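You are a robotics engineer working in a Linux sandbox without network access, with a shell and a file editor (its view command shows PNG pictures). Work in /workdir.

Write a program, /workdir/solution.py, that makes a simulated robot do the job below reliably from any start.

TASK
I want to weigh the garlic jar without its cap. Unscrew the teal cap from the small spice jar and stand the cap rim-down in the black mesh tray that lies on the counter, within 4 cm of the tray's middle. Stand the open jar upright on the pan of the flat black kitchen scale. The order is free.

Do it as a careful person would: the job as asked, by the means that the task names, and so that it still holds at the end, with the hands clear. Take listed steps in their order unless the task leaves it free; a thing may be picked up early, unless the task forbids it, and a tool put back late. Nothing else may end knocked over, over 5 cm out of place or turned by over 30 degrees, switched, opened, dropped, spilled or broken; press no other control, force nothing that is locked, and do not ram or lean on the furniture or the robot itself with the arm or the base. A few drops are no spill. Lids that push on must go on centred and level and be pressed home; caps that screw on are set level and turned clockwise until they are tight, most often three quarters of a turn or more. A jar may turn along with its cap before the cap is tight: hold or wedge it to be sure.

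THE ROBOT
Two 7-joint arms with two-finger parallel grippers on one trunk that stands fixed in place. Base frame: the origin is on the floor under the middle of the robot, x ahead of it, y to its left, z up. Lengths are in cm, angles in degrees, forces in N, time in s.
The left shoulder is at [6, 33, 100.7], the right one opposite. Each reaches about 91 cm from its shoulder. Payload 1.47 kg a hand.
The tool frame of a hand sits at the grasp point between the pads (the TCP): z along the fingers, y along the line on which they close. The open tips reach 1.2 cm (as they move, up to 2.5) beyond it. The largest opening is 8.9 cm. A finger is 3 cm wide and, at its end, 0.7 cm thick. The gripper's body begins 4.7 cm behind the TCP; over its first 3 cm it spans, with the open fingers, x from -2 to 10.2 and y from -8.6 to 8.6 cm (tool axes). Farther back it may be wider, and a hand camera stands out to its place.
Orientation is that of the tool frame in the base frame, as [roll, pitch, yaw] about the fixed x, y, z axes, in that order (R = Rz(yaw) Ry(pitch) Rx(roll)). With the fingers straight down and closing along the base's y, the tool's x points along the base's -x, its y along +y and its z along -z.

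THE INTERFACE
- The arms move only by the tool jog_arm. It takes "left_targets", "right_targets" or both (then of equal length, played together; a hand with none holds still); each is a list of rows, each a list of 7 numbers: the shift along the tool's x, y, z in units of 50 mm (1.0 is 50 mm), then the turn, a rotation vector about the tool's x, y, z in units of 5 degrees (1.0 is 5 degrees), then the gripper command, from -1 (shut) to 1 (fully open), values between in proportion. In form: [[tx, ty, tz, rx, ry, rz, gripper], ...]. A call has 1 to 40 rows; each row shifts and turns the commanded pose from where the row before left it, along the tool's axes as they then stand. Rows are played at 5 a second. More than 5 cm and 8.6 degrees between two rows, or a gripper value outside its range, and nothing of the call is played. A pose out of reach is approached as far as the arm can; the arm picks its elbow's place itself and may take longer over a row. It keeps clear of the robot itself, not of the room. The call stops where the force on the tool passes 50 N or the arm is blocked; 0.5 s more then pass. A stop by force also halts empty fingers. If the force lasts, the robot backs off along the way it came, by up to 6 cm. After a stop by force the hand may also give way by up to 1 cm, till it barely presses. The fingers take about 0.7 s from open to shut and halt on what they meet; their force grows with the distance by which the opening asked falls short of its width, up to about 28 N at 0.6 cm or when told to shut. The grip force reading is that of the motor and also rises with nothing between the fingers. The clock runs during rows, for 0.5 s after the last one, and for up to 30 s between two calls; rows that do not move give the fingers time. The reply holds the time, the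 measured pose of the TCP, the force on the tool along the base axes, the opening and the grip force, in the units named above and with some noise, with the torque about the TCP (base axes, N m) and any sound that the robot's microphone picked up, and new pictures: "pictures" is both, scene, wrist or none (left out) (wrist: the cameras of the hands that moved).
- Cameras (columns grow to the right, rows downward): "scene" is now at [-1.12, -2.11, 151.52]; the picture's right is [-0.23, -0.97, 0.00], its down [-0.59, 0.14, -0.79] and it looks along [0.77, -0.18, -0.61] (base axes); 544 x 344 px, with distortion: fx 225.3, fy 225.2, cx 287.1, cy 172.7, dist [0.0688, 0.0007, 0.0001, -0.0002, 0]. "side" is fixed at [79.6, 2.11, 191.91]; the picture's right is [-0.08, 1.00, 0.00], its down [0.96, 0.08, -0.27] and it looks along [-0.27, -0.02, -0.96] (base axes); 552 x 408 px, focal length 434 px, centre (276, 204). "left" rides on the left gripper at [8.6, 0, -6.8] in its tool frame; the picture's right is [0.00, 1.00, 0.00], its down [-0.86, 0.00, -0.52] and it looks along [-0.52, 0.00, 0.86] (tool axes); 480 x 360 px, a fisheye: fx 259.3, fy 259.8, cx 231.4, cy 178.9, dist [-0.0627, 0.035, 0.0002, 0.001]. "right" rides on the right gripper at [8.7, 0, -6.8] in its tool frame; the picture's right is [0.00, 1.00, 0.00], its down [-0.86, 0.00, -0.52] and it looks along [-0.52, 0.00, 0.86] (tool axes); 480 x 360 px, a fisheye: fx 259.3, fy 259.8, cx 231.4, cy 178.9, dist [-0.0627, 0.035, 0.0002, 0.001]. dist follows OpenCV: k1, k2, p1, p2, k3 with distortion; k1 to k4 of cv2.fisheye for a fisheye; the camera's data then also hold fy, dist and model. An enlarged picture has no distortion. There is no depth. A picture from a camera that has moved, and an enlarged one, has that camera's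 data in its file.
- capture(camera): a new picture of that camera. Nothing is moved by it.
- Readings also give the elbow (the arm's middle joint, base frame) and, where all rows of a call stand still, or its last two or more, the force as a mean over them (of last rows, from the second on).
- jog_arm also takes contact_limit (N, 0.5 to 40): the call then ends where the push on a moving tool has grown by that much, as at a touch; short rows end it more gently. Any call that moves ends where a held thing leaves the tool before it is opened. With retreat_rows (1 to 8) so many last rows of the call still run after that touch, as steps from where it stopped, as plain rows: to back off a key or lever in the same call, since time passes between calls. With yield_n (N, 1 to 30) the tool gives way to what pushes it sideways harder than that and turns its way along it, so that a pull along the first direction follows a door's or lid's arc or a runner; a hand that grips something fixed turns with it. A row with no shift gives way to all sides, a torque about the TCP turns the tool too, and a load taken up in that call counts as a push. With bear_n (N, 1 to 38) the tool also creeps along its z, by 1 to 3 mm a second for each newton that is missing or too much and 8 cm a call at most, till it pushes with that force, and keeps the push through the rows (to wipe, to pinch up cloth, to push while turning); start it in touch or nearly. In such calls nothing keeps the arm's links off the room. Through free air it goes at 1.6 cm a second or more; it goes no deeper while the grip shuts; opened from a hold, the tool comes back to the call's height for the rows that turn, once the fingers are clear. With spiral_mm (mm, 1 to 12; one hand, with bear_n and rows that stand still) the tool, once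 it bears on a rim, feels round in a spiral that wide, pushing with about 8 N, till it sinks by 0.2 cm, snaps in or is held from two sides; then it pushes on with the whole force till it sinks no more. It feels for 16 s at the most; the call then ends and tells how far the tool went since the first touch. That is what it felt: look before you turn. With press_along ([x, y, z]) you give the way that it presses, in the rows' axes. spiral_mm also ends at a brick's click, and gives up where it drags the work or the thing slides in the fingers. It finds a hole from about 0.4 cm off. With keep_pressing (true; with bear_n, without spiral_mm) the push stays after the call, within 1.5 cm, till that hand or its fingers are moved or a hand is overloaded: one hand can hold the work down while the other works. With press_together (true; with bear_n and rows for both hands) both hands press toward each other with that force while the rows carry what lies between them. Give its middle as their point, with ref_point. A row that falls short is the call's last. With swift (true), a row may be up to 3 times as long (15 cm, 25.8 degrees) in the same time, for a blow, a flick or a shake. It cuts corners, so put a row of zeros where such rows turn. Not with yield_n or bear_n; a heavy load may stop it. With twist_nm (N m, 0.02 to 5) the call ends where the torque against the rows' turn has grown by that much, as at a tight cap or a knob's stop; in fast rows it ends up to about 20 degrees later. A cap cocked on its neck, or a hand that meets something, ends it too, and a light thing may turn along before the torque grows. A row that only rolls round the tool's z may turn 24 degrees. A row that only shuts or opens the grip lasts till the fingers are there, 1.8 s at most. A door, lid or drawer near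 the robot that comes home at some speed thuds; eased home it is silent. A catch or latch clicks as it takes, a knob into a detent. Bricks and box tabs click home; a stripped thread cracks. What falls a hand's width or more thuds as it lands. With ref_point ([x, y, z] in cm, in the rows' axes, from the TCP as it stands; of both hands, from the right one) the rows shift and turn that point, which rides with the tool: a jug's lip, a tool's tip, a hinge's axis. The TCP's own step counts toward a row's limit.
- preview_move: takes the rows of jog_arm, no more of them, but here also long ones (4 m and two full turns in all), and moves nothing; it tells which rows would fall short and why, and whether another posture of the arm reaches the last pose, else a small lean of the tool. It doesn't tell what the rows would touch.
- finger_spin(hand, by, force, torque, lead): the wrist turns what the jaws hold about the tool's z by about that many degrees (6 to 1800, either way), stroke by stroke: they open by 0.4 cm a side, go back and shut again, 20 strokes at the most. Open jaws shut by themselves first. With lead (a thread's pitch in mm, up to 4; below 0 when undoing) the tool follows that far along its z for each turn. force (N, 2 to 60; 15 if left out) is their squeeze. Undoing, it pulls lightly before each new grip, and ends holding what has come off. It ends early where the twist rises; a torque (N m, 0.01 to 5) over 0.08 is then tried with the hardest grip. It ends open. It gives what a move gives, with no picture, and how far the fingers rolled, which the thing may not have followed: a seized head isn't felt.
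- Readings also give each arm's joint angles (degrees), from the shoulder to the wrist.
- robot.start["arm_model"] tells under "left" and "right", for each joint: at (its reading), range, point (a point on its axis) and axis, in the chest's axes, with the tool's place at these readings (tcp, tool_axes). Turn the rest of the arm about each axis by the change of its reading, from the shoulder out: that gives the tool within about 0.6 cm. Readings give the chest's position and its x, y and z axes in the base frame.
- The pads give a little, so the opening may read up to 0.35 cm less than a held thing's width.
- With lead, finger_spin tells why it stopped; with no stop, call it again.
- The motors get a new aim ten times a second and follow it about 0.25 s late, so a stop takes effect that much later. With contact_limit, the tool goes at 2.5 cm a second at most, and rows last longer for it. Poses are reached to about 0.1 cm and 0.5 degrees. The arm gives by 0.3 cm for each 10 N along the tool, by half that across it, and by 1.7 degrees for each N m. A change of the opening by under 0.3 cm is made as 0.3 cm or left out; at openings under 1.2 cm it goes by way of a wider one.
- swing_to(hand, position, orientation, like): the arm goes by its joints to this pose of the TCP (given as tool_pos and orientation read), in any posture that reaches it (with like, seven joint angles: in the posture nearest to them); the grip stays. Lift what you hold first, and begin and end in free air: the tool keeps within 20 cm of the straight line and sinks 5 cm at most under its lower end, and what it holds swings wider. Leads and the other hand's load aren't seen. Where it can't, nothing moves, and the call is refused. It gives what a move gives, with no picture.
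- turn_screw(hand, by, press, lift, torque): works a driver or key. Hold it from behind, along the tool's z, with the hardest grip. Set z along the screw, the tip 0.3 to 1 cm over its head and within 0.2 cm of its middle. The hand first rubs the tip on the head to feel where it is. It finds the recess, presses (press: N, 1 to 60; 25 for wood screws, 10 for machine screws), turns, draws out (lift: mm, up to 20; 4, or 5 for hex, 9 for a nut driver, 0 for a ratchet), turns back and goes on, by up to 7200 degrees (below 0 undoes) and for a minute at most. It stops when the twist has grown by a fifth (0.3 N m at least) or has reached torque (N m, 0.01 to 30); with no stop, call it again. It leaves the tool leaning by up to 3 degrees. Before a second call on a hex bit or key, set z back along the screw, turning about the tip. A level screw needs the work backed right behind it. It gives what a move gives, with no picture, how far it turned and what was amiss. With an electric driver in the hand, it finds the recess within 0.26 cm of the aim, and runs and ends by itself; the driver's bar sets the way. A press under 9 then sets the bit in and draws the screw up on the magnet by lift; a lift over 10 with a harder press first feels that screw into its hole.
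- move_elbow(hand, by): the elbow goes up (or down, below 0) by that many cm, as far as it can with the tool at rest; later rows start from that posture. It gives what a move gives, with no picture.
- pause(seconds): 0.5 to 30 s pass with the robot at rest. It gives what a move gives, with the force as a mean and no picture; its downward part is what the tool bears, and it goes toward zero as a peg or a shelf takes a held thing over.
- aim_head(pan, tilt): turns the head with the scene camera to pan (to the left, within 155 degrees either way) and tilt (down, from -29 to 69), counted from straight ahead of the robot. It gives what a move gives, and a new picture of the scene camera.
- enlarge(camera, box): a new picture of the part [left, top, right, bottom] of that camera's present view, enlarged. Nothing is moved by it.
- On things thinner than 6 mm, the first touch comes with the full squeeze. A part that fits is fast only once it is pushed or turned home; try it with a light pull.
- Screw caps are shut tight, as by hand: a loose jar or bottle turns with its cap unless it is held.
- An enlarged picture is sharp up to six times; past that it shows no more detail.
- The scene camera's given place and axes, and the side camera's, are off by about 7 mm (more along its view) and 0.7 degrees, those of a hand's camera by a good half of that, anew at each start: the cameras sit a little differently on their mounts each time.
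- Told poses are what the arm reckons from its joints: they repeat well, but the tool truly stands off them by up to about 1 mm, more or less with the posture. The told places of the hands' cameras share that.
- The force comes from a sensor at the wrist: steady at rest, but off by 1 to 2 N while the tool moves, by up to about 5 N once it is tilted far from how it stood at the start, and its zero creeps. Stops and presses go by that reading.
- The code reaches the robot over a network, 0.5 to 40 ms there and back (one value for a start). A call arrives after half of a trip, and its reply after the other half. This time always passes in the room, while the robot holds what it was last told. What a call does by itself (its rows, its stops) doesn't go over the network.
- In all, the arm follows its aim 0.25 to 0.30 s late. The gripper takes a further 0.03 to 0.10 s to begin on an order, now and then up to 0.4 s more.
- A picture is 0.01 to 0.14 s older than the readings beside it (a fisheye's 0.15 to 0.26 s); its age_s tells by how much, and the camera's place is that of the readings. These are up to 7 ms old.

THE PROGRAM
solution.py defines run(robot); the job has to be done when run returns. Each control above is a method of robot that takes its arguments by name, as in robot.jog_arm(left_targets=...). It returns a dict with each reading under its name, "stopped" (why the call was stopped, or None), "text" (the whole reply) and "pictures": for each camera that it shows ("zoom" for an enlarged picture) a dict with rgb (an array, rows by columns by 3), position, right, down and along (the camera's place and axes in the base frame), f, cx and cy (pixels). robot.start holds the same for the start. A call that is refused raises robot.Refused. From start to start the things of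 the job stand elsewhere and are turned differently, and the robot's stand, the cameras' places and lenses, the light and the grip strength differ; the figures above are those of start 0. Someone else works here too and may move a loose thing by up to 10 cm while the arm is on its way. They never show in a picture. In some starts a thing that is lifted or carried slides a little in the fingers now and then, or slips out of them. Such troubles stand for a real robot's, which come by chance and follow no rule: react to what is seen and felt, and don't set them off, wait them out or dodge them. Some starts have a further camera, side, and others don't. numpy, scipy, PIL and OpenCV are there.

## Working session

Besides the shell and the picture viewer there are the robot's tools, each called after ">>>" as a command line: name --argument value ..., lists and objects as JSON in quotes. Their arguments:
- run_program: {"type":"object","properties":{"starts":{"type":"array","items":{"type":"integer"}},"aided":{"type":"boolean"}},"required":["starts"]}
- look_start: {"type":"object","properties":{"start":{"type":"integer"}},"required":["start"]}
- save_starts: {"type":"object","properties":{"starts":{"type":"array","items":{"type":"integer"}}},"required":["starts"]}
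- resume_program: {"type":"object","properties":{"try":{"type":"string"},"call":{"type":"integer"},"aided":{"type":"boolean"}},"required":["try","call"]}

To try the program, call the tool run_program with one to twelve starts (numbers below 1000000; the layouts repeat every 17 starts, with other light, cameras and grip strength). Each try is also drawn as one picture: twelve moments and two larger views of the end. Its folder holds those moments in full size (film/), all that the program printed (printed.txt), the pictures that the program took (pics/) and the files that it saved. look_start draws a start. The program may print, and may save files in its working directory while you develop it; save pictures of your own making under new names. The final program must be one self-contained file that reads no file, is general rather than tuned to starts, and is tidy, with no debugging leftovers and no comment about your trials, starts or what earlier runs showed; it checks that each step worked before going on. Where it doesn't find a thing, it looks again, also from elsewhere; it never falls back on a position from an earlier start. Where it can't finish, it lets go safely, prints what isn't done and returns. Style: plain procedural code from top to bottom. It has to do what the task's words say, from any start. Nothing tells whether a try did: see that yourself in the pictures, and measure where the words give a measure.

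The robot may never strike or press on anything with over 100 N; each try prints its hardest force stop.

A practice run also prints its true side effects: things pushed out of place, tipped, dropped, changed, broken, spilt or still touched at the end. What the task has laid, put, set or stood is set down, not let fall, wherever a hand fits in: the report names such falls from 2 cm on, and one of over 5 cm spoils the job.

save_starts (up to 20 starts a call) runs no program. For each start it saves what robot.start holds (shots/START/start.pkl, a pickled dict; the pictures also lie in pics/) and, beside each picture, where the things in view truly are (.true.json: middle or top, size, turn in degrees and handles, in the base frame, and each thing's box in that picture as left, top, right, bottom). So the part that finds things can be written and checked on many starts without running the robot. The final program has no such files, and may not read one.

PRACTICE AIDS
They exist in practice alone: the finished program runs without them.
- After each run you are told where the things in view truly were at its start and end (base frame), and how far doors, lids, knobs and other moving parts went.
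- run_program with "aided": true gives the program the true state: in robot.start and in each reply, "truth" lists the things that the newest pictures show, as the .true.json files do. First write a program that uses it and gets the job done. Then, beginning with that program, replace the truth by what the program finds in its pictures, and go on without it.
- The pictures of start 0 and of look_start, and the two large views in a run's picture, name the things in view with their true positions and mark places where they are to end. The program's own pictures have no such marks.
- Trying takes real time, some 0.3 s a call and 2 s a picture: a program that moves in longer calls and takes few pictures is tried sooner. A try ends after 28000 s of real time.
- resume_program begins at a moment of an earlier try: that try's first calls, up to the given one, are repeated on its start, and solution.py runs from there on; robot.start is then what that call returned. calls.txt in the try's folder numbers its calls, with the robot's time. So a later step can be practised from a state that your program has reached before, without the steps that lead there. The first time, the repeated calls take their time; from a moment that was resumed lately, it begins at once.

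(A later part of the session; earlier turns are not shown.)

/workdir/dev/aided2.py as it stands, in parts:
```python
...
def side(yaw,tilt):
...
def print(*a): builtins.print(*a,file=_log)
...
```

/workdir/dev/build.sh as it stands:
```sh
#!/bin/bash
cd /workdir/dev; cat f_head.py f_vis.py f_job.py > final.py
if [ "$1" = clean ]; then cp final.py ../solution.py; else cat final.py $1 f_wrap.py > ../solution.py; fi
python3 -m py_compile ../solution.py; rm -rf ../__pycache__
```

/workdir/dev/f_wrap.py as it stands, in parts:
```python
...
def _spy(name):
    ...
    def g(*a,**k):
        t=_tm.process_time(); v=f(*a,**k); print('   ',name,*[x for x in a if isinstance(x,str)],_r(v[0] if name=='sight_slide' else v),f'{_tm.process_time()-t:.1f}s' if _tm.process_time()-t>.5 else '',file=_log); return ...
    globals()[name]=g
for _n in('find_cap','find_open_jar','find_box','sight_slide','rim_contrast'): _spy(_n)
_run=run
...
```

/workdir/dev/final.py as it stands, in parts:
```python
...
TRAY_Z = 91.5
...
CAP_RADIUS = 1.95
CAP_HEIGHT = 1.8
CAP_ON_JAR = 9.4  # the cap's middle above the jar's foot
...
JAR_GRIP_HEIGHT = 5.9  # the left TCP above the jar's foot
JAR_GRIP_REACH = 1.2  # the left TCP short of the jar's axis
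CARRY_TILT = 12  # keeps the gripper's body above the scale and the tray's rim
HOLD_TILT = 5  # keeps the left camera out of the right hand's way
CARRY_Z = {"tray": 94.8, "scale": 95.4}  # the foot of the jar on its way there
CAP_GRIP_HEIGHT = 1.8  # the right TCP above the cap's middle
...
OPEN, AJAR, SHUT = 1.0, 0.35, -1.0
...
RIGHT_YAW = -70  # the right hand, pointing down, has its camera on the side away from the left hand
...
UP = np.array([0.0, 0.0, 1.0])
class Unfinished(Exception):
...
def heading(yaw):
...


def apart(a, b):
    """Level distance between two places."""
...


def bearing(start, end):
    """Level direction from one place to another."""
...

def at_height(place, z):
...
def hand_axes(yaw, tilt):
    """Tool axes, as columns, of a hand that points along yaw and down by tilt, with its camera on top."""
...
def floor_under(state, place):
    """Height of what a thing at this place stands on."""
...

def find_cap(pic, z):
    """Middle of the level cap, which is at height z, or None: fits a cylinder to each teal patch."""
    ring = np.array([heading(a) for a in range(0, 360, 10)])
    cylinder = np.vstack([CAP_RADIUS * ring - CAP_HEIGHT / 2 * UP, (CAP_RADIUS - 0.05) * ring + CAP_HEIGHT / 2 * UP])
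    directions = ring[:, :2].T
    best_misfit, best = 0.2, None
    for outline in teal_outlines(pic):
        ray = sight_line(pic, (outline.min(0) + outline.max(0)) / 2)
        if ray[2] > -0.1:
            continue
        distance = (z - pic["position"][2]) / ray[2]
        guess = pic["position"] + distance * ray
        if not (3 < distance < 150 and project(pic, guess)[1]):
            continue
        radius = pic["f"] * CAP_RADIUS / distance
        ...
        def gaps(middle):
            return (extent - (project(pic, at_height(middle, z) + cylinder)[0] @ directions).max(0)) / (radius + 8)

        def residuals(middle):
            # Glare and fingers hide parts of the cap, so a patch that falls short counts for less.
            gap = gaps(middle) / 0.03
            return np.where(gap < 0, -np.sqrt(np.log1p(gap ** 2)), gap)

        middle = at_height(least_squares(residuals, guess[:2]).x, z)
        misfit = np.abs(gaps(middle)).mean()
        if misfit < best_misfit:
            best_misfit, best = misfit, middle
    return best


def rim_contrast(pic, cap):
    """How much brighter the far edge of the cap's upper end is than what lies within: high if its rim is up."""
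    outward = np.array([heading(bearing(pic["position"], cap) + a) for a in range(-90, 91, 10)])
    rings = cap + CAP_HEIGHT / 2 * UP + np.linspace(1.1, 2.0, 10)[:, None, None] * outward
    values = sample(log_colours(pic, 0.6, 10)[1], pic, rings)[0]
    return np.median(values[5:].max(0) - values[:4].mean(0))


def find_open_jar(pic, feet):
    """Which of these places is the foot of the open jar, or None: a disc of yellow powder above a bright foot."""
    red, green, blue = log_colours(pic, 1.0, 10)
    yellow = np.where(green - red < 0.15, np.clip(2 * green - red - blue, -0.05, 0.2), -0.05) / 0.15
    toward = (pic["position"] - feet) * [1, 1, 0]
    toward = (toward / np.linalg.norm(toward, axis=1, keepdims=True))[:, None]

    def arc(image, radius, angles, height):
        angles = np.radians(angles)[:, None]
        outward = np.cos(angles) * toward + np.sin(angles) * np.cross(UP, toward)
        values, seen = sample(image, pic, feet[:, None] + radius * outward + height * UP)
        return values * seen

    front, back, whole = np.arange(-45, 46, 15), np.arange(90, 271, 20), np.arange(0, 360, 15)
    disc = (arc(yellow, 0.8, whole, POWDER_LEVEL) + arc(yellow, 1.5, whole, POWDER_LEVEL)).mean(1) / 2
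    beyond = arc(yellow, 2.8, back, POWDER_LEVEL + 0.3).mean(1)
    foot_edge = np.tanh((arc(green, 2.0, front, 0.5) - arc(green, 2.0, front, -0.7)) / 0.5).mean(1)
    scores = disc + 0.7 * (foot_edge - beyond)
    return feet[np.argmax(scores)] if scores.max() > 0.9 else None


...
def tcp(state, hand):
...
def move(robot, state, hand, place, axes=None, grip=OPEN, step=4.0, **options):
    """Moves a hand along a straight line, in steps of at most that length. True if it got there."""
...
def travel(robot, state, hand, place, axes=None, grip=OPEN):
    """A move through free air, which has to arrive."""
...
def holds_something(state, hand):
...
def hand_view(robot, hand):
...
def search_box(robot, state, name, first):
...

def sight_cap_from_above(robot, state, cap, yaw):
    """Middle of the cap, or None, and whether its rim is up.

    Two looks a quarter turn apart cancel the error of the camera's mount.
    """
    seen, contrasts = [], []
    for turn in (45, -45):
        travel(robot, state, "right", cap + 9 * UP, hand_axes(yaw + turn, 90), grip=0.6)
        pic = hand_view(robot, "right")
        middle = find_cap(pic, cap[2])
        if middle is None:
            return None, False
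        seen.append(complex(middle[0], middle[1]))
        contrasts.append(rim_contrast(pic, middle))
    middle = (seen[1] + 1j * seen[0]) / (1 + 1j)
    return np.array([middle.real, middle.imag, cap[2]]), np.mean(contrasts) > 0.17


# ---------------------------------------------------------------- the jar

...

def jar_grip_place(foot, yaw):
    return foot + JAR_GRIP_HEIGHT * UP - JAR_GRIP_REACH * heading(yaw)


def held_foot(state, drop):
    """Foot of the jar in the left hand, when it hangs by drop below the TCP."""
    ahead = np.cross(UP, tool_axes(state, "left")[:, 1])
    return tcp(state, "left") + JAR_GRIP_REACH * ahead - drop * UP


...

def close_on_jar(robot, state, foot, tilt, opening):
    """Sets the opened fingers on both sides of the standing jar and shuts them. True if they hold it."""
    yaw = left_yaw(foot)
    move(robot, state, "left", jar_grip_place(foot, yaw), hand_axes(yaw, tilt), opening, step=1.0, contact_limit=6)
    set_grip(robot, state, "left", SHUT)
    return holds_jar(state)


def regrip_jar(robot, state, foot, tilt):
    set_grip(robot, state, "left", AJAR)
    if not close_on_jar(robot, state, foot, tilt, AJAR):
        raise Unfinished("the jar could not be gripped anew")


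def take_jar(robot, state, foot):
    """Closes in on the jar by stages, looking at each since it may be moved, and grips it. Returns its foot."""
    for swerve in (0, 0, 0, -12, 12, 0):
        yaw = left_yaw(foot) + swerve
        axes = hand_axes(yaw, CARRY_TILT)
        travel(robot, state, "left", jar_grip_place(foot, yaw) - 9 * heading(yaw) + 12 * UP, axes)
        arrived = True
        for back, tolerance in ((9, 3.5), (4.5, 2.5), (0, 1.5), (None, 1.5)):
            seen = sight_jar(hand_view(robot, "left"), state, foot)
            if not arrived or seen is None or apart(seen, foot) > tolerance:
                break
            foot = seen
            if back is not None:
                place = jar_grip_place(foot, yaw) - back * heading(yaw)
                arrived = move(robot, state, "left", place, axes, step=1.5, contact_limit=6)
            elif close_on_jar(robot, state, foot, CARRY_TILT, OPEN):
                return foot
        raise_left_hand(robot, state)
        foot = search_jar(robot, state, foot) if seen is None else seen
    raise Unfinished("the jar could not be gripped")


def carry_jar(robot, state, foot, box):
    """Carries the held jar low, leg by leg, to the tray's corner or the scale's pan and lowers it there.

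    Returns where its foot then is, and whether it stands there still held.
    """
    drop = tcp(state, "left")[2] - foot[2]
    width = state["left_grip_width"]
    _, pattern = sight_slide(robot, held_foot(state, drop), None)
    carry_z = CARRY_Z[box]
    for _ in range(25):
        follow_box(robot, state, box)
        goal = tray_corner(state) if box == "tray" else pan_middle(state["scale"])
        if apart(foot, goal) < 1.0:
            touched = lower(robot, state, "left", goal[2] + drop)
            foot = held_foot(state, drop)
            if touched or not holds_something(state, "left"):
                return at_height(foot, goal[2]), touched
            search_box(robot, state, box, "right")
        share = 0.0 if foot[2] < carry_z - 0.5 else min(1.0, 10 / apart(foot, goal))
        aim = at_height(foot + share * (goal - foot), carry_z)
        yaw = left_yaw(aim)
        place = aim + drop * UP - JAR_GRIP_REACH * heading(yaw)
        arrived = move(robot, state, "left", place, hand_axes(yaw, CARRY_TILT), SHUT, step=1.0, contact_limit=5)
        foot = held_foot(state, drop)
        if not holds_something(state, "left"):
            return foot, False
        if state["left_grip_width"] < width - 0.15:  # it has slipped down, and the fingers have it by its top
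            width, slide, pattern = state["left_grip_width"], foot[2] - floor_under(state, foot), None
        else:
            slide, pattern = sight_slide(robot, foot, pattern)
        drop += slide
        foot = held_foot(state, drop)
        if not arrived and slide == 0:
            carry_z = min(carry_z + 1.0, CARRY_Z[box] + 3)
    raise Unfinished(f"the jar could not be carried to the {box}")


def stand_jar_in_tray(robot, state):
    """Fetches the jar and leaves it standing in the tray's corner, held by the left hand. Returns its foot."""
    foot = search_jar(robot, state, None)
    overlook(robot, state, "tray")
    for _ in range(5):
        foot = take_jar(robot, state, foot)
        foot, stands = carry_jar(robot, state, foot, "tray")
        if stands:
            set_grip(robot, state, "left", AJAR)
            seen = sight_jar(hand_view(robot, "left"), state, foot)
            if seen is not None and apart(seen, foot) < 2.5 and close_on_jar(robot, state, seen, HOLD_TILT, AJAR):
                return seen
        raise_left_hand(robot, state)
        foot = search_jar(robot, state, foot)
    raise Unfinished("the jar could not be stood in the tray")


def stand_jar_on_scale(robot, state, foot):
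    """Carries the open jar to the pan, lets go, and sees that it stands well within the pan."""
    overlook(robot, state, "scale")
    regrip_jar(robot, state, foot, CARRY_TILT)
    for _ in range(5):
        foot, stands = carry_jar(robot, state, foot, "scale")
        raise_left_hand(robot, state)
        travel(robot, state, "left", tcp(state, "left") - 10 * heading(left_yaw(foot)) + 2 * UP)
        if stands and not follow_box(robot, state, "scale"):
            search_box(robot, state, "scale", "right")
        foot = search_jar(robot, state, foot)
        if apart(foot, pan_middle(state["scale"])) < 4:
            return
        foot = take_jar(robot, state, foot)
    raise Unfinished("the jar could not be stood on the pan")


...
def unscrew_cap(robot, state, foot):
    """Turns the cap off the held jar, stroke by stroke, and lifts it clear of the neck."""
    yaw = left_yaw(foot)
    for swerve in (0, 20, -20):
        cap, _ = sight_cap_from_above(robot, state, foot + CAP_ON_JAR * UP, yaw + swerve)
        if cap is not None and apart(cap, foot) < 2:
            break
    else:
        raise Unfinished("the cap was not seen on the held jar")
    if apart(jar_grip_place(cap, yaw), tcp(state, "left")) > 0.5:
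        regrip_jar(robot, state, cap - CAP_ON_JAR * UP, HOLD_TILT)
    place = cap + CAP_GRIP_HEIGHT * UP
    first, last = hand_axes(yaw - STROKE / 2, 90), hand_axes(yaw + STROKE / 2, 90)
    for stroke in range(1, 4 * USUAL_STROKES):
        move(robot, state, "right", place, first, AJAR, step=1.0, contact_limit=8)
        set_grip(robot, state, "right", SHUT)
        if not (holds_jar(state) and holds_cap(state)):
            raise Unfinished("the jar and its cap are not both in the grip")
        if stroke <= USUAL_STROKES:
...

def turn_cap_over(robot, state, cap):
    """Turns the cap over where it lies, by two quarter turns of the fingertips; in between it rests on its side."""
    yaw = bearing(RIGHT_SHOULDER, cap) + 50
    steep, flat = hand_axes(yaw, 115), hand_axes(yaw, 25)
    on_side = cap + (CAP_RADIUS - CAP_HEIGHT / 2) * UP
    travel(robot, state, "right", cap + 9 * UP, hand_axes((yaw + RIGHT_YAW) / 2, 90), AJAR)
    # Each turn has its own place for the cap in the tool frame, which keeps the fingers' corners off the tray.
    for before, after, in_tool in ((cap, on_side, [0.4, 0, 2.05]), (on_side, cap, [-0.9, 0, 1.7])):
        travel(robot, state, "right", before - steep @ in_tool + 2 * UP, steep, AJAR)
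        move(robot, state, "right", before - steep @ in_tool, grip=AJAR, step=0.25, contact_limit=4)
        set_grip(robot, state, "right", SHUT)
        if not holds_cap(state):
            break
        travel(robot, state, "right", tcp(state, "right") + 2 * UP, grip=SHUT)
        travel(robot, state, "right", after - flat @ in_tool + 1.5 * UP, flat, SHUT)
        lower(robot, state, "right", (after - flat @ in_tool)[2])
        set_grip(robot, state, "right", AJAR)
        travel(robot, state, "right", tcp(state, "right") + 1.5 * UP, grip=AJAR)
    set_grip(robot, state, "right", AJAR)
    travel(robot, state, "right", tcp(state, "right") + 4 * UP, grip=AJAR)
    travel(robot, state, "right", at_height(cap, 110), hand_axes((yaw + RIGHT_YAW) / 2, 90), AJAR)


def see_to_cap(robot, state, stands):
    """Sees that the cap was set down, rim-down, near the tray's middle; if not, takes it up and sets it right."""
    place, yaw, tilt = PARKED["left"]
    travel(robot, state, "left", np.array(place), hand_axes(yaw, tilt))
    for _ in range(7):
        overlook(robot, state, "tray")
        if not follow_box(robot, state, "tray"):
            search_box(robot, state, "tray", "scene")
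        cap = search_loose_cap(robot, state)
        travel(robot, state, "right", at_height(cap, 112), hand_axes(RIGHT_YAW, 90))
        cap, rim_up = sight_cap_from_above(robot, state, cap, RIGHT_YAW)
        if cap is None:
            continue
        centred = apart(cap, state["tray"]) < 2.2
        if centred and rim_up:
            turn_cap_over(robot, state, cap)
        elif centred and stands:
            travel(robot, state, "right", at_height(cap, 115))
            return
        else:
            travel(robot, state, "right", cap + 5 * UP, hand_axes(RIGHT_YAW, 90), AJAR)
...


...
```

View /workdir/pics/t.png

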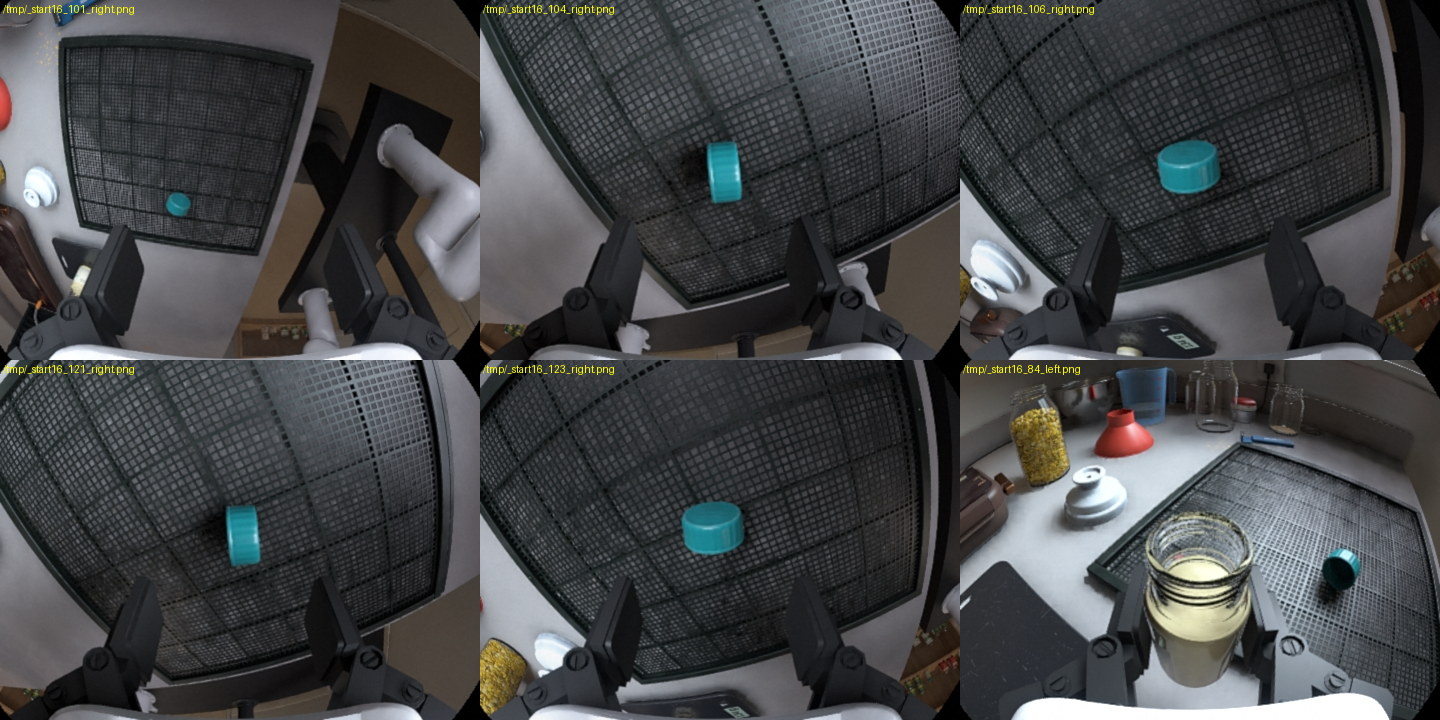

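```bash
cd /workdir/dev; mkdir -p bak; cp f_*.py bak/
python3 - <<'E'
def sub(fn, pairs):
    s=open(fn).read()
    for a,b in pairs:
        assert s.count(a)==1,(fn,a,s.count(a))
        s=s.replace(a,b)
    open(fn,'w').write(s)

sub('f_head.py',[
('''JAR_GRIP_REACH = 1.2  # the left TCP short of the jar's axis
CARRY_TILT = 12  # keeps the gripper's body above the scale and the tray's rim
HOLD_TILT = 5  # keeps the left camera out of the right hand's way
''','''CARRY_TILT, CARRY_BACK = 12, 0.5  # the left hand's tilt, and its TCP short of the jar's axis: deep between the pads
HOLD_TILT, HOLD_BACK = 5, 1.2  # the same for unscrewing: keeps the left camera out of the right hand's way
''')])

sub('f_vis.py',[
('''def find_cap(pic, z):
    """Middle of the level cap, which is at height z, or None: fits a cylinder to each teal patch."""
''','''def fit_cap(pic, z, axis=UP):
    """Misfit and middle (or None) of a cylinder at height z, upright or on its edge, on the best teal patch."""
'''),
('''    directions = ring[:, :2].T
''','''    cylinder = Rotation.from_rotvec(90 * np.cross(UP, axis), degrees=True).apply(cylinder)
    directions = ring[:, :2].T
'''),
('''            best_misfit, best = misfit, middle
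    return best
''','''            best_misfit, best = misfit, middle
    return best_misfit, best


def find_cap(pic, z):
    return fit_cap(pic, z)[1]


def fit_cap_in_two(pics, z, axis=UP):
    """The same in two pictures a quarter turn apart, which cancels the error of the camera's mount."""
    misfits, (first, second) = zip(*(fit_cap(pic, z, axis) for pic in pics))
    if first is None or second is None:
        return np.inf, None
    return sum(misfits), (first + second + np.cross(UP, first - second)) / 2
'''),
('''def find_open_jar(pic, feet):
''','''def loose_cap_pose(pics, floor):
    """Middle (or None) and axis of the loose cap: UP with its rim down, -UP with its rim up, level on its edge."""
    axes = [UP] + [heading(yaw) for yaw in range(0, 180, 15)]
    fits = [fit_cap_in_two(pics, floor + (CAP_HEIGHT / 2 if axis[2] else CAP_RADIUS), axis) for axis in axes]
    best = np.argmin([misfit for misfit, _ in fits])
    middle = fits[best][1]
    if best == 0 and middle is not None:
        contrast = np.mean([rim_contrast(pic, find_cap(pic, middle[2])) for pic in pics])
        return middle, -UP if contrast > 0.17 else UP
    return middle, axes[best]


def find_open_jar(pic, feet):
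''')])

s=open('f_job.py').read()
a=s.index('def sight_cap_from_above'); b=s.index('# ---------------------------------------------------------------- the jar')
s=s[:a]+'''def views_from_above(robot, state, cap, yaw):
    """Two close pictures of the cap by the right camera, a quarter turn apart."""
    pics = []
    for turn in (45, -45):
        travel(robot, state, "right", cap + 9 * UP, hand_axes(yaw + turn, 90), grip=0.6)
        pics.append(hand_view(robot, "right"))
    return pics


'''+s[b:]
open('f_job.py','w').write(s)

sub('f_job.py',[
('''def jar_grip_place(foot, yaw):
    return foot + JAR_GRIP_HEIGHT * UP - JAR_GRIP_REACH * heading(yaw)
''','''def jar_grip_place(foot, yaw, back):
    return foot + JAR_GRIP_HEIGHT * UP - back * heading(yaw)
'''),
('''    return tcp(state, "left") + JAR_GRIP_REACH * ahead - drop * UP''','''    return tcp(state, "left") + CARRY_BACK * ahead - drop * UP'''),
('''def close_on_jar(robot, state, foot, tilt, opening):''','''def close_on_jar(robot, state, foot, tilt, back, opening):'''),
('''    move(robot, state, "left", jar_grip_place(foot, yaw), hand_axes(yaw, tilt), opening, step=1.0, contact_limit=6)
''','''    place = jar_grip_place(foot, yaw, back)
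    move(robot, state, "left", place, hand_axes(yaw, tilt), opening, step=1.0, contact_limit=6)
'''),
('''def regrip_jar(robot, state, foot, tilt):''','''def regrip_jar(robot, state, foot, tilt, back):'''),
('''close_on_jar(robot, state, foot, tilt, AJAR):''','''close_on_jar(robot, state, foot, tilt, back, AJAR):'''),
('''jar_grip_place(foot, yaw) - 9 * heading(yaw) + 12 * UP, axes)''','''jar_grip_place(foot, yaw, 10.2) + 12 * UP, axes)'''),
('''((9, 3.5), (4.5, 2.5), (0, 1.5), (None, 1.5)):''','''((10.2, 3.5), (5.7, 2.5), (1.2, 1.5), (None, 1.5)):'''),
('''                place = jar_grip_place(foot, yaw) - back * heading(yaw)
                arrived = move(robot, state, "left", place, axes, step=1.5, contact_limit=6)
            elif close_on_jar(robot, state, foot, CARRY_TILT, OPEN):''','''                arrived = move(robot, state, "left", jar_grip_place(foot, yaw, back), axes, step=1.5, contact_limit=6)
            elif close_on_jar(robot, state, foot, CARRY_TILT, CARRY_BACK, OPEN):'''),
('''    drop = tcp(state, "left")[2] - foot[2]
    width = state["left_grip_width"]
''','''    origin = foot
    drop = tcp(state, "left")[2] - foot[2]
    width = state["left_grip_width"]
'''),
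('''            search_box(robot, state, box, "right")
        share''','''            search_box(robot, state, box, "right")  # it met nothing: the box has moved, or the jar hangs less low
            drop = max(drop - 1.5, JAR_GRIP_HEIGHT)
        share'''),
('''drop * UP - JAR_GRIP_REACH * heading(yaw)''','''drop * UP - CARRY_BACK * heading(yaw)'''),
('''        if not holds_something(state, "left"):
            return foot, False
        if state["left_grip_width"] < width - 0.15:  # it has slipped down, and the fingers have it by its top
''','''        slipped = state["left_grip_width"] < width - 0.15
        if not holds_something(state, "left") or (slipped and apart(foot, origin) < 1.5):
            return foot, False
        if slipped:  # it may have come down on an edge, so it is carried on by its top
'''),
('''        drop += slide
''','''        drop = min(drop + slide, CAP_ON_JAR + CAP_HEIGHT / 2)
'''),
('''            if seen is not None and apart(seen, foot) < 2.5 and close_on_jar(robot, state, seen, HOLD_TILT, AJAR):
                return seen
''','''            between_fingers = seen is not None and apart(seen, foot) < 2.5
            if between_fingers and close_on_jar(robot, state, seen, HOLD_TILT, HOLD_BACK, AJAR):
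                return seen
'''),
('''    regrip_jar(robot, state, foot, CARRY_TILT)''','''    regrip_jar(robot, state, foot, CARRY_TILT, CARRY_BACK)'''),
('''        cap, _ = sight_cap_from_above(robot, state, foot + CAP_ON_JAR * UP, yaw + swerve)
''','''        _, cap = fit_cap_in_two(views_from_above(robot, state, foot + CAP_ON_JAR * UP, yaw + swerve), foot[2] + CAP_ON_JAR)
'''.replace('''        _, cap = fit_cap_in_two(views_from_above(robot, state, foot + CAP_ON_JAR * UP, yaw + swerve), foot[2] + CAP_ON_JAR)
''','''        pics = views_from_above(robot, state, foot + CAP_ON_JAR * UP, yaw + swerve)
        _, cap = fit_cap_in_two(pics, foot[2] + CAP_ON_JAR)
''')),
('''    if apart(jar_grip_place(cap, yaw), tcp(state, "left")) > 0.5:
        regrip_jar(robot, state, cap - CAP_ON_JAR * UP, HOLD_TILT)''','''    if apart(jar_grip_place(cap, yaw, HOLD_BACK), tcp(state, "left")) > 0.5:
        regrip_jar(robot, state, cap - CAP_ON_JAR * UP, HOLD_TILT, HOLD_BACK)'''),
('''def turn_cap_over(robot, state, cap):
    """Turns the cap over where it lies, by two quarter turns of the fingertips; in between it rests on its side."""
''','''def lay_cap_flat(robot, state, cap, axis):
    """Nudges the cap, which stands on its edge, near its top with the shut fingertips, so that it tips over."""
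    yaw = RIGHT_YAW + (bearing([0, 0], axis) - RIGHT_YAW + 45) % 90 - 45
    before = cap - 4 * axis + 3.4 * UP
    travel(robot, state, "right", before + 4 * UP, hand_axes(yaw, 90), SHUT)
    if move(robot, state, "right", before, grip=SHUT, step=0.5, contact_limit=4):
        move(robot, state, "right", before + 5 * axis, grip=SHUT, step=0.4, contact_limit=4)
    travel(robot, state, "right", at_height(tcp(state, "right"), 110), grip=SHUT)


def turn_cap_over(robot, state, cap):
    """Turns the cap over where it lies, by two quarter turns of the fingertips; in between it stands on its edge."""
'''),
('''    on_side = cap +''','''    on_edge = cap +'''),
('''((cap, on_side, [0.4, 0, 2.05]), (on_side, cap,''','''((cap, on_edge, [0.4, 0, 2.05]), (on_edge, cap,'''),
('''    for _ in range(7):
        overlook''','''    for _ in range(8):
        overlook'''),
('''        cap, rim_up = sight_cap_from_above(robot, state, cap, RIGHT_YAW)
''','''        cap, axis = loose_cap_pose(views_from_above(robot, state, cap, RIGHT_YAW), floor_under(state, cap))
'''),
('''        if centred and rim_up:
            turn_cap_over''','''        if axis[2] == 0:
            lay_cap_flat(robot, state, cap, axis)
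            stands = False
        elif centred and axis[2] < 0:
            turn_cap_over'''),
])
s=open('f_wrap.py').read()
s=s.replace("v[0] if name=='sight_slide' else v","v[0] if name=='sight_slide' else np.hstack([np.nan if x is None else x for x in v]) if name=='loose_cap_pose' else v").replace("'rim_contrast')","'rim_contrast','loose_cap_pose')")
open('f_wrap.py','w').write(s)
E
./build.sh; grep -n JAR_GRIP_REACH final.py; awk 'length>120' final.py
cat > t_edge.py <<'E'
import glob,pickle,sys,time,numpy as np
from final import *
out=[]
for d in sorted(glob.glob('/workdir/runs/01[4-9]_*')):
    fs=[f for f in sorted(glob.glob(d+'/d*_sight_cap_from_above.pkl'))]
    reps=[pickle.load(open(f,'rb')) for f in fs]
    ok=[(f,r) for f,r in zip(fs,reps) if r['pictures']['right']['position'][2]<112]
    for (f,a),(g,b) in zip(ok[::2],ok[1::2]):
        pics=[a['pictures']['right'],b['pictures']['right']]
        t=time.process_time(); m,ax=loose_cap_pose(pics,TRAY_Z); t=time.process_time()-t
        lv=fit_cap_in_two(pics,92.4)[0]; ed=min(fit_cap_in_two(pics,93.45,heading(y))[0] for y in range(0,180,15))
        tr=[(x['centre'],x['tilt']) for x in b.get('truth',[]) if x['name']=='lid']
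        print(d[14:],f[-29:-25],None if m is None else m.round(1),ax.round(1),f'level {lv:.3f} edge {ed:.3f} {t:.1f}s',tr)
E
python3 t_edge.py
```

```text
015_start0 d101 [45.8 -6.9 92.4] [-0. -0. -1.] level 0.083 edge 0.140 0.4s [([45.8, -6.9, 92.4], 180)]
015_start14 d102 [53.8 -5.8 92.4] [0. 0. 1.] level 0.038 edge 0.145 0.4s [([53.7, -5.7, 92.4], 0)]
015_start16 d105 [ 63.3 -14.   92.4] [-0. -0. -1.] level 0.133 edge 0.156 0.3s [([63.2, -13.9, 92.4], 180)]
015_start3 d107 [ 65.3 -32.1  92.4] [-0. -0. -1.] level 0.064 edge 0.135 0.4s [([65.3, -32.2, 92.4], 180)]
015_start7 d108 [ 52.  -17.6  92.4] [-0. -0. -1.] level 0.087 edge 0.134 0.3s [([51.9, -17.6, 92.4], 180)]
015_start8 d108 [ 53.2 -25.2  92.4] [-0. -0. -1.] level 0.130 edge 0.147 0.3s [([53.2, -25.1, 92.4], 180)]
016_start0 d007 [45.8 -6.8 92.4] [-0. -0. -1.] level 0.081 edge 0.140 0.3s [([45.8, -6.9, 92.4], 180)]
016_start0 d024 [ 59.5 -18.6  92.4] [-0. -0. -1.] level 0.068 edge 0.138 0.3s [([59.6, -18.6, 92.4], 180)]
017_start0 d007 [45.8 -6.9 92.4] [-0. -0. -1.] level 0.083 edge 0.138 0.3s [([45.8, -6.9, 92.4], 180)]
017_start0 d024 [ 59.5 -18.3  92.4] [-0. -0. -1.] level 0.066 edge 0.141 0.3s [([59.5, -18.3, 92.4], 180)]
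017_start0 d052 [ 59.6 -18.4  92.4] [0. 0. 1.] level 0.044 edge 0.139 0.3s [([59.5, -18.3, 92.4], 0)]
018_start50001 d107 [ 59.5 -18.5  92.4] [0. 0. 1.] level 0.052 edge 0.137 0.4s []
018_start50002 d104 [ 60.2 -18.7  92.4] [0. 0. 1.] level 0.097 edge 0.143 0.3s []
018_start50003 d101 [ 60.7 -23.9  92.4] [0. 0. 1.] level 0.074 edge 0.151 0.3s []
018_start50004 d107 [ 52.1 -23.2  92.4] [0. 0. 1.] level 0.074 edge 0.142 0.4s []
018_start50005 d107 [ 55.1 -33.8  92.4] [0. 0. 1.] level 0.029 edge 0.139 0.4s []
018_start50006 d100 [ 54.  -19.   92.4] [0. 0. 1.] level 0.059 edge 0.148 0.4s []
018_start50007 d101 [ 59.8 -23.7  92.4] [0. 0. 1.] level 0.019 edge 0.147 0.4s []
018_start50008 d098 [ 44.2 -23.2  92.4] [0. 0. 1.] level 0.122 edge 0.153 0.4s []
019_start14 d101 [53.4 -6.6 92.4] [0. 0. 1.] level 0.039 edge 0.145 0.4s [([53.4, -6.5, 92.4], 0)]
019_start14 d118 [ 60.  -13.2  92.4] [0. 0. 1.] level 0.039 edge 0.142 0.4s [([60.0, -13.1, 92.4], 0)]
019_start16 d104 [ 56.9 -21.2  93.4] [0.3 1.  0. ] level 0.182 edge 0.082 0.3s [([56.9, -21.2, 93.5], 90)]
019_start16 d121 [ 59.4 -28.5  93.4] [0.3 1.  0. ] level 0.185 edge 0.080 0.3s [([59.3, -28.5, 93.5], 90)]
019_start7 d107 [ 52.9 -17.9  92.4] [0. 0. 1.] level 0.054 edge 0.137 0.4s [([52.9, -17.9, 92.4], 0)]
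019_start7 d124 [ 51.6 -22.3  92.4] [0. 0. 1.] level 0.044 edge 0.135 0.3s [([51.6, -22.3, 92.4], 0)]
019_start8 d107 [ 53.7 -24.5  92.4] [-0. -0. -1.] level 0.129 edge 0.147 0.3s [([53.7, -24.4, 92.4], 180)]
019_start8 d124 [ 54.6 -33.4  92.4] [-0. -0. -1.] level 0.120 edge 0.147 0.3s [([54.7, -33.3, 92.4], 180)]
019_start8 d152 [ 54.7 -33.5  92.4] [0. 0. 1.] level 0.081 edge 0.137 0.4s [([54.6, -33.3, 92.4], 0)]
```

```bash
cd /workdir/dev; python3 - <<'E'
s=open('f_vis.py').read()
s=s.replace('''    best_misfit, best = 0.2, None
''','''    least_gap, best = 0.2, (np.inf, None)
''')
s=s.replace('''        misfit = np.abs(gaps(middle)).mean()
        if misfit < best_misfit:
            best_misfit, best = misfit, middle
    return best_misfit, best
''','''        mean_gap = np.abs(gaps(middle)).mean()
        if mean_gap < least_gap:
            least_gap, best = mean_gap, (gaps(middle).std(), middle)
    return best
''')
s=s.replace('''    """Misfit and middle (or None) of a cylinder at height z, upright or on its edge, on the best teal patch."""''','''    """Fits a cylinder at height z to each teal patch. Returns the best one's misfit in shape and middle, or None."""''')
open('f_vis.py','w').write(s)
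E
./build.sh; python3 t_edge.py | cut -c1-120; grep -n -A40 'def fit_cap(' final.py | head -60
```

```text
015_start0 d101 [45.8 -6.9 92.4] [-0. -0. -1.] level 0.045 edge 0.166 0.4s [([45.8, -6.9, 92.4], 180)]
015_start14 d102 [53.8 -5.8 92.4] [0. 0. 1.] level 0.021 edge 0.181 0.4s [([53.7, -5.7, 92.4], 0)]
015_start16 d105 [ 63.3 -14.   92.4] [-0. -0. -1.] level 0.048 edge 0.153 0.3s [([63.2, -13.9, 92.4], 180)]
015_start3 d107 [ 65.3 -32.1  92.4] [-0. -0. -1.] level 0.036 edge 0.164 0.5s [([65.3, -32.2, 92.4], 180)]
015_start7 d108 [ 52.  -17.6  92.4] [-0. -0. -1.] level 0.047 edge 0.157 0.4s [([51.9, -17.6, 92.4], 180)]
015_start8 d108 [ 53.2 -25.2  92.4] [-0. -0. -1.] level 0.055 edge 0.147 0.3s [([53.2, -25.1, 92.4], 180)]
016_start0 d007 [45.8 -6.8 92.4] [-0. -0. -1.] level 0.042 edge 0.167 0.3s [([45.8, -6.9, 92.4], 180)]
016_start0 d024 [ 59.5 -18.6  92.4] [-0. -0. -1.] level 0.041 edge 0.166 0.3s [([59.6, -18.6, 92.4], 180)]
017_start0 d007 [45.8 -6.9 92.4] [-0. -0. -1.] level 0.046 edge 0.161 0.3s [([45.8, -6.9, 92.4], 180)]
017_start0 d024 [ 59.5 -18.3  92.4] [-0. -0. -1.] level 0.043 edge 0.171 0.4s [([59.5, -18.3, 92.4], 180)]
017_start0 d052 [ 59.6 -18.4  92.4] [0. 0. 1.] level 0.027 edge 0.175 0.4s [([59.5, -18.3, 92.4], 0)]
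018_start50001 d107 [ 59.5 -18.5  92.4] [0. 0. 1.] level 0.028 edge 0.168 0.4s []
018_start50002 d104 [ 60.2 -18.7  92.4] [0. 0. 1.] level 0.030 edge 0.173 0.3s []
018_start50003 d101 [ 60.7 -23.9  92.4] [0. 0. 1.] level 0.029 edge 0.179 0.3s []
018_start50004 d107 [ 52.1 -23.2  92.4] [0. 0. 1.] level 0.023 edge 0.175 0.4s []
018_start50005 d107 [ 55.1 -33.8  92.4] [0. 0. 1.] level 0.027 edge 0.174 0.4s []
018_start50006 d100 [ 54.  -19.   92.4] [0. 0. 1.] level 0.024 edge 0.181 0.4s []
018_start50007 d101 [ 59.8 -23.7  92.4] [0. 0. 1.] level 0.021 edge 0.182 0.4s []
018_start50008 d098 [ 44.2 -23.2  92.4] [0. 0. 1.] level 0.034 edge 0.161 0.3s []
019_start14 d101 [53.4 -6.6 92.4] [0. 0. 1.] level 0.024 edge 0.181 0.4s [([53.4, -6.5, 92.4], 0)]
019_start14 d118 [ 60.  -13.2  92.4] [0. 0. 1.] level 0.026 edge 0.177 0.4s [([60.0, -13.1, 92.4], 0)]
019_start16 d104 [ 56.9 -21.2  93.4] [0.3 1.  0. ] level 0.188 edge 0.054 0.3s [([56.9, -21.2, 93.5], 90)]
019_start16 d121 [ 59.4 -28.5  93.4] [0.3 1.  0. ] level 0.199 edge 0.054 0.3s [([59.3, -28.5, 93.5], 90)]
019_start7 d107 [ 52.9 -17.9  92.4] [0. 0. 1.] level 0.027 edge 0.169 0.4s [([52.9, -17.9, 92.4], 0)]
019_start7 d124 [ 51.6 -22.3  92.4] [0. 0. 1.] level 0.024 edge 0.167 0.3s [([51.6, -22.3, 92.4], 0)]
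019_start8 d107 [ 53.7 -24.5  92.4] [-0. -0. -1.] level 0.056 edge 0.146 0.3s [([53.7, -24.4, 92.4], 180)]
019_start8 d124 [ 54.6 -33.4  92.4] [-0. -0. -1.] level 0.050 edge 0.154 0.3s [([54.7, -33.3, 92.4], 180)]
019_start8 d152 [ 54.7 -33.5  92.4] [0. 0. 1.] level 0.032 edge 0.161 0.3s [([54.6, -33.3, 92.4], 0)]
166:def fit_cap(pic, z, axis=UP):
167-    """Fits a cylinder at height z to each teal patch. Returns the best one's misfit in shape and middle, or None."""
168-    ring = np.array([heading(a) for a in range(0, 360, 10)])
169-    cylinder = np.vstack([CAP_RADIUS * ring - CAP_HEIGHT / 2 * UP, (CAP_RADIUS - 0.05) * ring + CAP_HEIGHT / 2 * UP])
170-    cylinder = Rotation.from_rotvec(90 * np.cross(UP, axis), degrees=True).apply(cylinder)
171-    directions = ring[:, :2].T
172-    least_gap, best = 0.2, (np.inf, None)
173-    for outline in teal_outlines(pic):
174-        ray = sight_line(pic, (outline.min(0) + outline.max(0)) / 2)
175-        if ray[2] > -0.1:
176-            continue
177-        distance = (z - pic["position"][2]) / ray[2]
178-        guess = pic["position"] + distance * ray
179-        if not (3 < distance < 150 and project(pic, guess)[1]):
180-            continue
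181-        radius = pic["f"] * CAP_RADIUS / distance
182-        extent = (outline @ directions).max(0) + 0.5
183-
184-        def gaps(middle):
185-            return (extent - (project(pic, at_height(middle, z) + cylinder)[0] @ directions).max(0)) / (radius + 8)
186-
187-        def residuals(middle):
188-            # Glare and fingers hide parts of the cap, so a patch that falls short counts for less.
189-            gap = gaps(middle) / 0.03
190-            return np.where(gap < 0, -np.sqrt(np.log1p(gap ** 2)), gap)
191-
192-        middle = at_height(least_squares(residuals, guess[:2]).x, z)
193-        mean_gap = np.abs(gaps(middle)).mean()
194-        if mean_gap < least_gap:
195-            least_gap, best = mean_gap, (gaps(middle).std(), middle)
196-    return best
197-
198-
199-def find_cap(pic, z):
200-    return fit_cap(pic, z)[1]
201-
202-
203-def fit_cap_in_two(pics, z, axis=UP):
204-    """The same in two pictures a quarter turn apart, which cancels the error of the camera's mount."""
205-    misfits, (first, second) = zip(*(fit_cap(pic, z, axis) for pic in pics))
206-    if first is None or second is None:
```

```bash
cd /workdir/dev; cat x_resume_cap.py; sed -n 95,102p ../runs/019_start16/calls.txt | cut -c1-100; cat > x_resume_cap.py <<'E'

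def run(robot):
    state = dict(robot.start, jar_open=True)
    state["tray"]=np.array([60.,-28.3,90.]); state["scale"]=np.array([79.,5.,0.])
    try:
        see_to_cap(robot,state,False); print("Done")
    except (Unfinished, robot.Refused) as t:
        print("Stopped",t)
E
./build.sh x_resume_cap.py
```

```text
TRAY=(60,-18)
def run(robot):
    state = dict(robot.start, jar_open=True)
    state['tray']=np.array([*TRAY,-90.]); state['scale']=np.array([TRAY[0]+19,TRAY[1]+33,0.])
    try: see_to_cap(robot,state,False); print('Done')
    except Unfinished as e: print(e); let_go(robot,state)
95 163.5 s jog_arm
96 163.5 s capture
97 163.6 s capture
98 166.7 s jog_arm
99 171.0 s jog_arm
100 171.0 s capture
101 171.1 s capture
102 173.2 s jog_arm
```

>>> resume_program --try "019_start16" --call 98 --aided true

```text
start 16: the program ran to its end; ended at 233 s after 39 calls; force stops 0; side effects: none; picture: runs/020_start16/film.png
truly, at the start (base frame, cm): spice jar middle [58.3, 26.9, 96.0], turned 76.0 degrees; lid middle [58.3, 26.9, 100.4], turned 76.0 degrees; bottom drying tray top [60.0, -28.0, 91.5], turned -90.0 degrees; kitchen scale pan top [80.8, 5.0, 92.8], turned -90.0 degrees; bottom drying tray middle [60.0, -28.3, 91.6], turned -90.0 degrees; kitchen scale tare button middle [70.4, -0.5, 92.9], slid to -0.0 (shut 0.0, open 0.2)
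truly, at the end (base frame, cm): spice jar middle [80.8, 5.7, 97.8], turned 65.0 degrees; lid middle [59.7, -28.4, 92.4], turned -66.0 degrees; bottom drying tray top [60.0, -28.0, 91.5], turned -90.0 degrees; kitchen scale pan top [80.8, 5.0, 92.8], turned -90.0 degrees; bottom drying tray middle [60.0, -28.3, 91.6], turned -90.0 degrees; kitchen scale tare button middle [70.4, -0.5, 92.9], slid to -0.0 (shut 0.0, open 0.2); jar sealer adapter middle [88.0, -18.0, 93.6], turned -90.0 degrees; lid lifter middle [74.9, -53.3, 91.9], turned 25.0 degrees; empty quart jar middle [88.5, -55.0, 99.6], turned -110.0 degrees; top right unit drawer middle [60.7, -50.5, 78.1], slid to 0.0 (shut 0.0, open 47.5); empty pint jar middle [74.0, -65.0, 97.1], turned -80.0 degrees; kitchen scale middle [79.0, 5.0, 91.9], turned -90.0 degrees
truly, parts that move: kitchen scale tare button slides from 0 (shut) to 2 (open) mm: -0 at the start, -0 to -0 on the way, -0 at the end; top right unit drawer slides from 0 (shut) to 475 (open) mm: 0 at the start, 0 to 0 on the way, 0 at the end; sealer lock lever turns from 0 (shut) to 75 (open) degrees: 0 at the start, 0 to 0 on the way, 0 at the end; sealer lid turns from 0 (shut) to 100 (open) degrees: -0 at the start, -0 to -0 on the way, -0 at the end; second right unit drawer slides from 0 (shut) to 475 (open) mm: 0 at the start, 0 to 0 on the way, 0 at the end
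Done
```

```bash
cd /workdir/dev; cut -c1-150 ../runs/020_start16/log.txt | grep -v -e find_box -e find_cap -e capture; ./build.sh
```

```text
    TRUE jar [80.8, 5.7, 97.8] 0
    TRUE lid [56.9, -21.2, 93.5] 90
    TRUE tray [60.0, -28.0, 91.5] None
    TRUE pan [80.8, 5.0, 92.8] None
1 167.6 see_to_cap L [42.0, 40.0, 118.0] w 8.86 F [-1.1, 0.5, -1.1] 
2 172.0 overlook/see_to_cap R [50.9, -39.3, 121.0] w 8.89 F [-0.2, 0.0, 0.0] 
5 174.9 see_to_cap R [57.1, -20.3, 112.0] w 8.89 F [-0.1, 0.0, 0.1] 
6 177.7 views_from_above R [56.9, -20.2, 101.4] w 7.07 F [-0.1, 0.0, 0.1] 
8 180.9 views_from_above R [57.0, -20.3, 101.4] w 7.07 F [-0.3, 0.0, 0.1] 
    loose_cap_pose [56.9, -21.2, 93.4, 0.3, 1.0, 0.0] 
10 182.4 lay_cap_flat R [55.9, -25.1, 100.9] w 0.0 F [-0.4, 0.0, -0.1] 
11 185.0 lay_cap_flat/see_to_cap R [56.0, -25.0, 96.8] w 0.0 F [-0.2, 0.0, 0.1] 
12 188.3 lay_cap_flat/see_to_cap R [57.2, -20.3, 96.8] w 0.0 F [-0.3, -0.1, 0.1] 
    TRUE lid [57.2, -19.8, 92.4] 0
13 190.1 lay_cap_flat R [57.2, -20.2, 110.0] w 0.0 F [-0.2, 0.5, -0.2] 
14 192.8 overlook/see_to_cap R [50.8, -39.6, 121.0] w 8.89 F [-0.3, 0.1, -0.1] 
17 195.7 see_to_cap R [57.1, -20.0, 112.0] w 8.89 F [0.0, 0.3, 0.5] 
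18 197.7 views_from_above R [57.1, -20.0, 101.3] w 7.07 F [-0.2, 0.1, 0.0] 
20 200.9 views_from_above R [57.1, -20.0, 101.4] w 7.07 F [0.0, 0.1, -0.1] 
    rim_contrast 0.019999999552965164 
    rim_contrast 0.03999999910593033 
    loose_cap_pose [57.3, -19.9, 92.4, 0.0, 0.0, 1.0] 
22 203.2 see_to_cap R [57.3, -19.9, 97.4] w 5.98 F [-0.2, 0.1, 0.3] 
23 205.4 see_to_cap R [57.3, -19.8, 94.2] w 5.98 F [-0.4, -0.1, 0.2] 
24 207.3 set_grip/see_to_cap R [57.3, -19.8, 94.2] w 3.88 F [-0.4, 0.0, 0.3] 
25 209.1 see_to_cap R [57.3, -19.8, 96.7] w 3.88 F [0.0, 0.1, -0.2] 
    TRUE lid [57.3, -19.8, 94.9] 0
26 213.5 set_cap_down/see_to_cap R [59.6, -28.5, 96.7] w 3.88 F [-0.2, 0.2, 0.1] 
    TRUE lid [59.6, -28.5, 94.9] 0
27 214.5 set_cap_down/see_to_cap R [59.7, -28.3, 96.2] w 3.88 F [-0.3, 0.1, 0.1] 
    TRUE lid [59.7, -28.3, 94.4] 0
28 217.2 lower/set_cap_down R [59.7, -28.4, 94.2] w 3.88 F [-0.1, 0.0, 0.7] STOP stopped in row 11 (right hand): the force on the tool changed by as m
    TRUE lid [59.7, -28.4, 92.4] 0
29 219.4 set_grip/set_cap_down/see_to_cap R [59.7, -28.4, 94.2] w 5.98 F [-0.2, 0.0, 0.3] 
30 221.5 set_cap_down R [59.8, -28.3, 115.0] w 5.98 F [-0.2, -0.1, 0.2] 
31 223.9 overlook/see_to_cap R [50.8, -39.4, 121.0] w 8.89 F [-0.1, 0.2, 0.1] 
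34 225.8 see_to_cap R [59.8, -28.6, 112.0] w 8.89 F [-0.4, -0.1, 0.2] 
35 227.7 views_from_above R [59.7, -28.6, 101.4] w 7.07 F [-0.3, 0.0, 0.0] 
37 230.9 views_from_above R [59.7, -28.7, 101.4] w 7.07 F [0.0, 0.0, 0.0] 
    rim_contrast 0.019999999552965164 
    rim_contrast 0.019999999552965164 
    loose_cap_pose [59.7, -28.5, 92.4, 0.0, 0.0, 1.0] 
39 232.9 see_to_cap R [59.7, -28.4, 115.1] w 8.89 F [0.1, -0.3, 0.1] 
```

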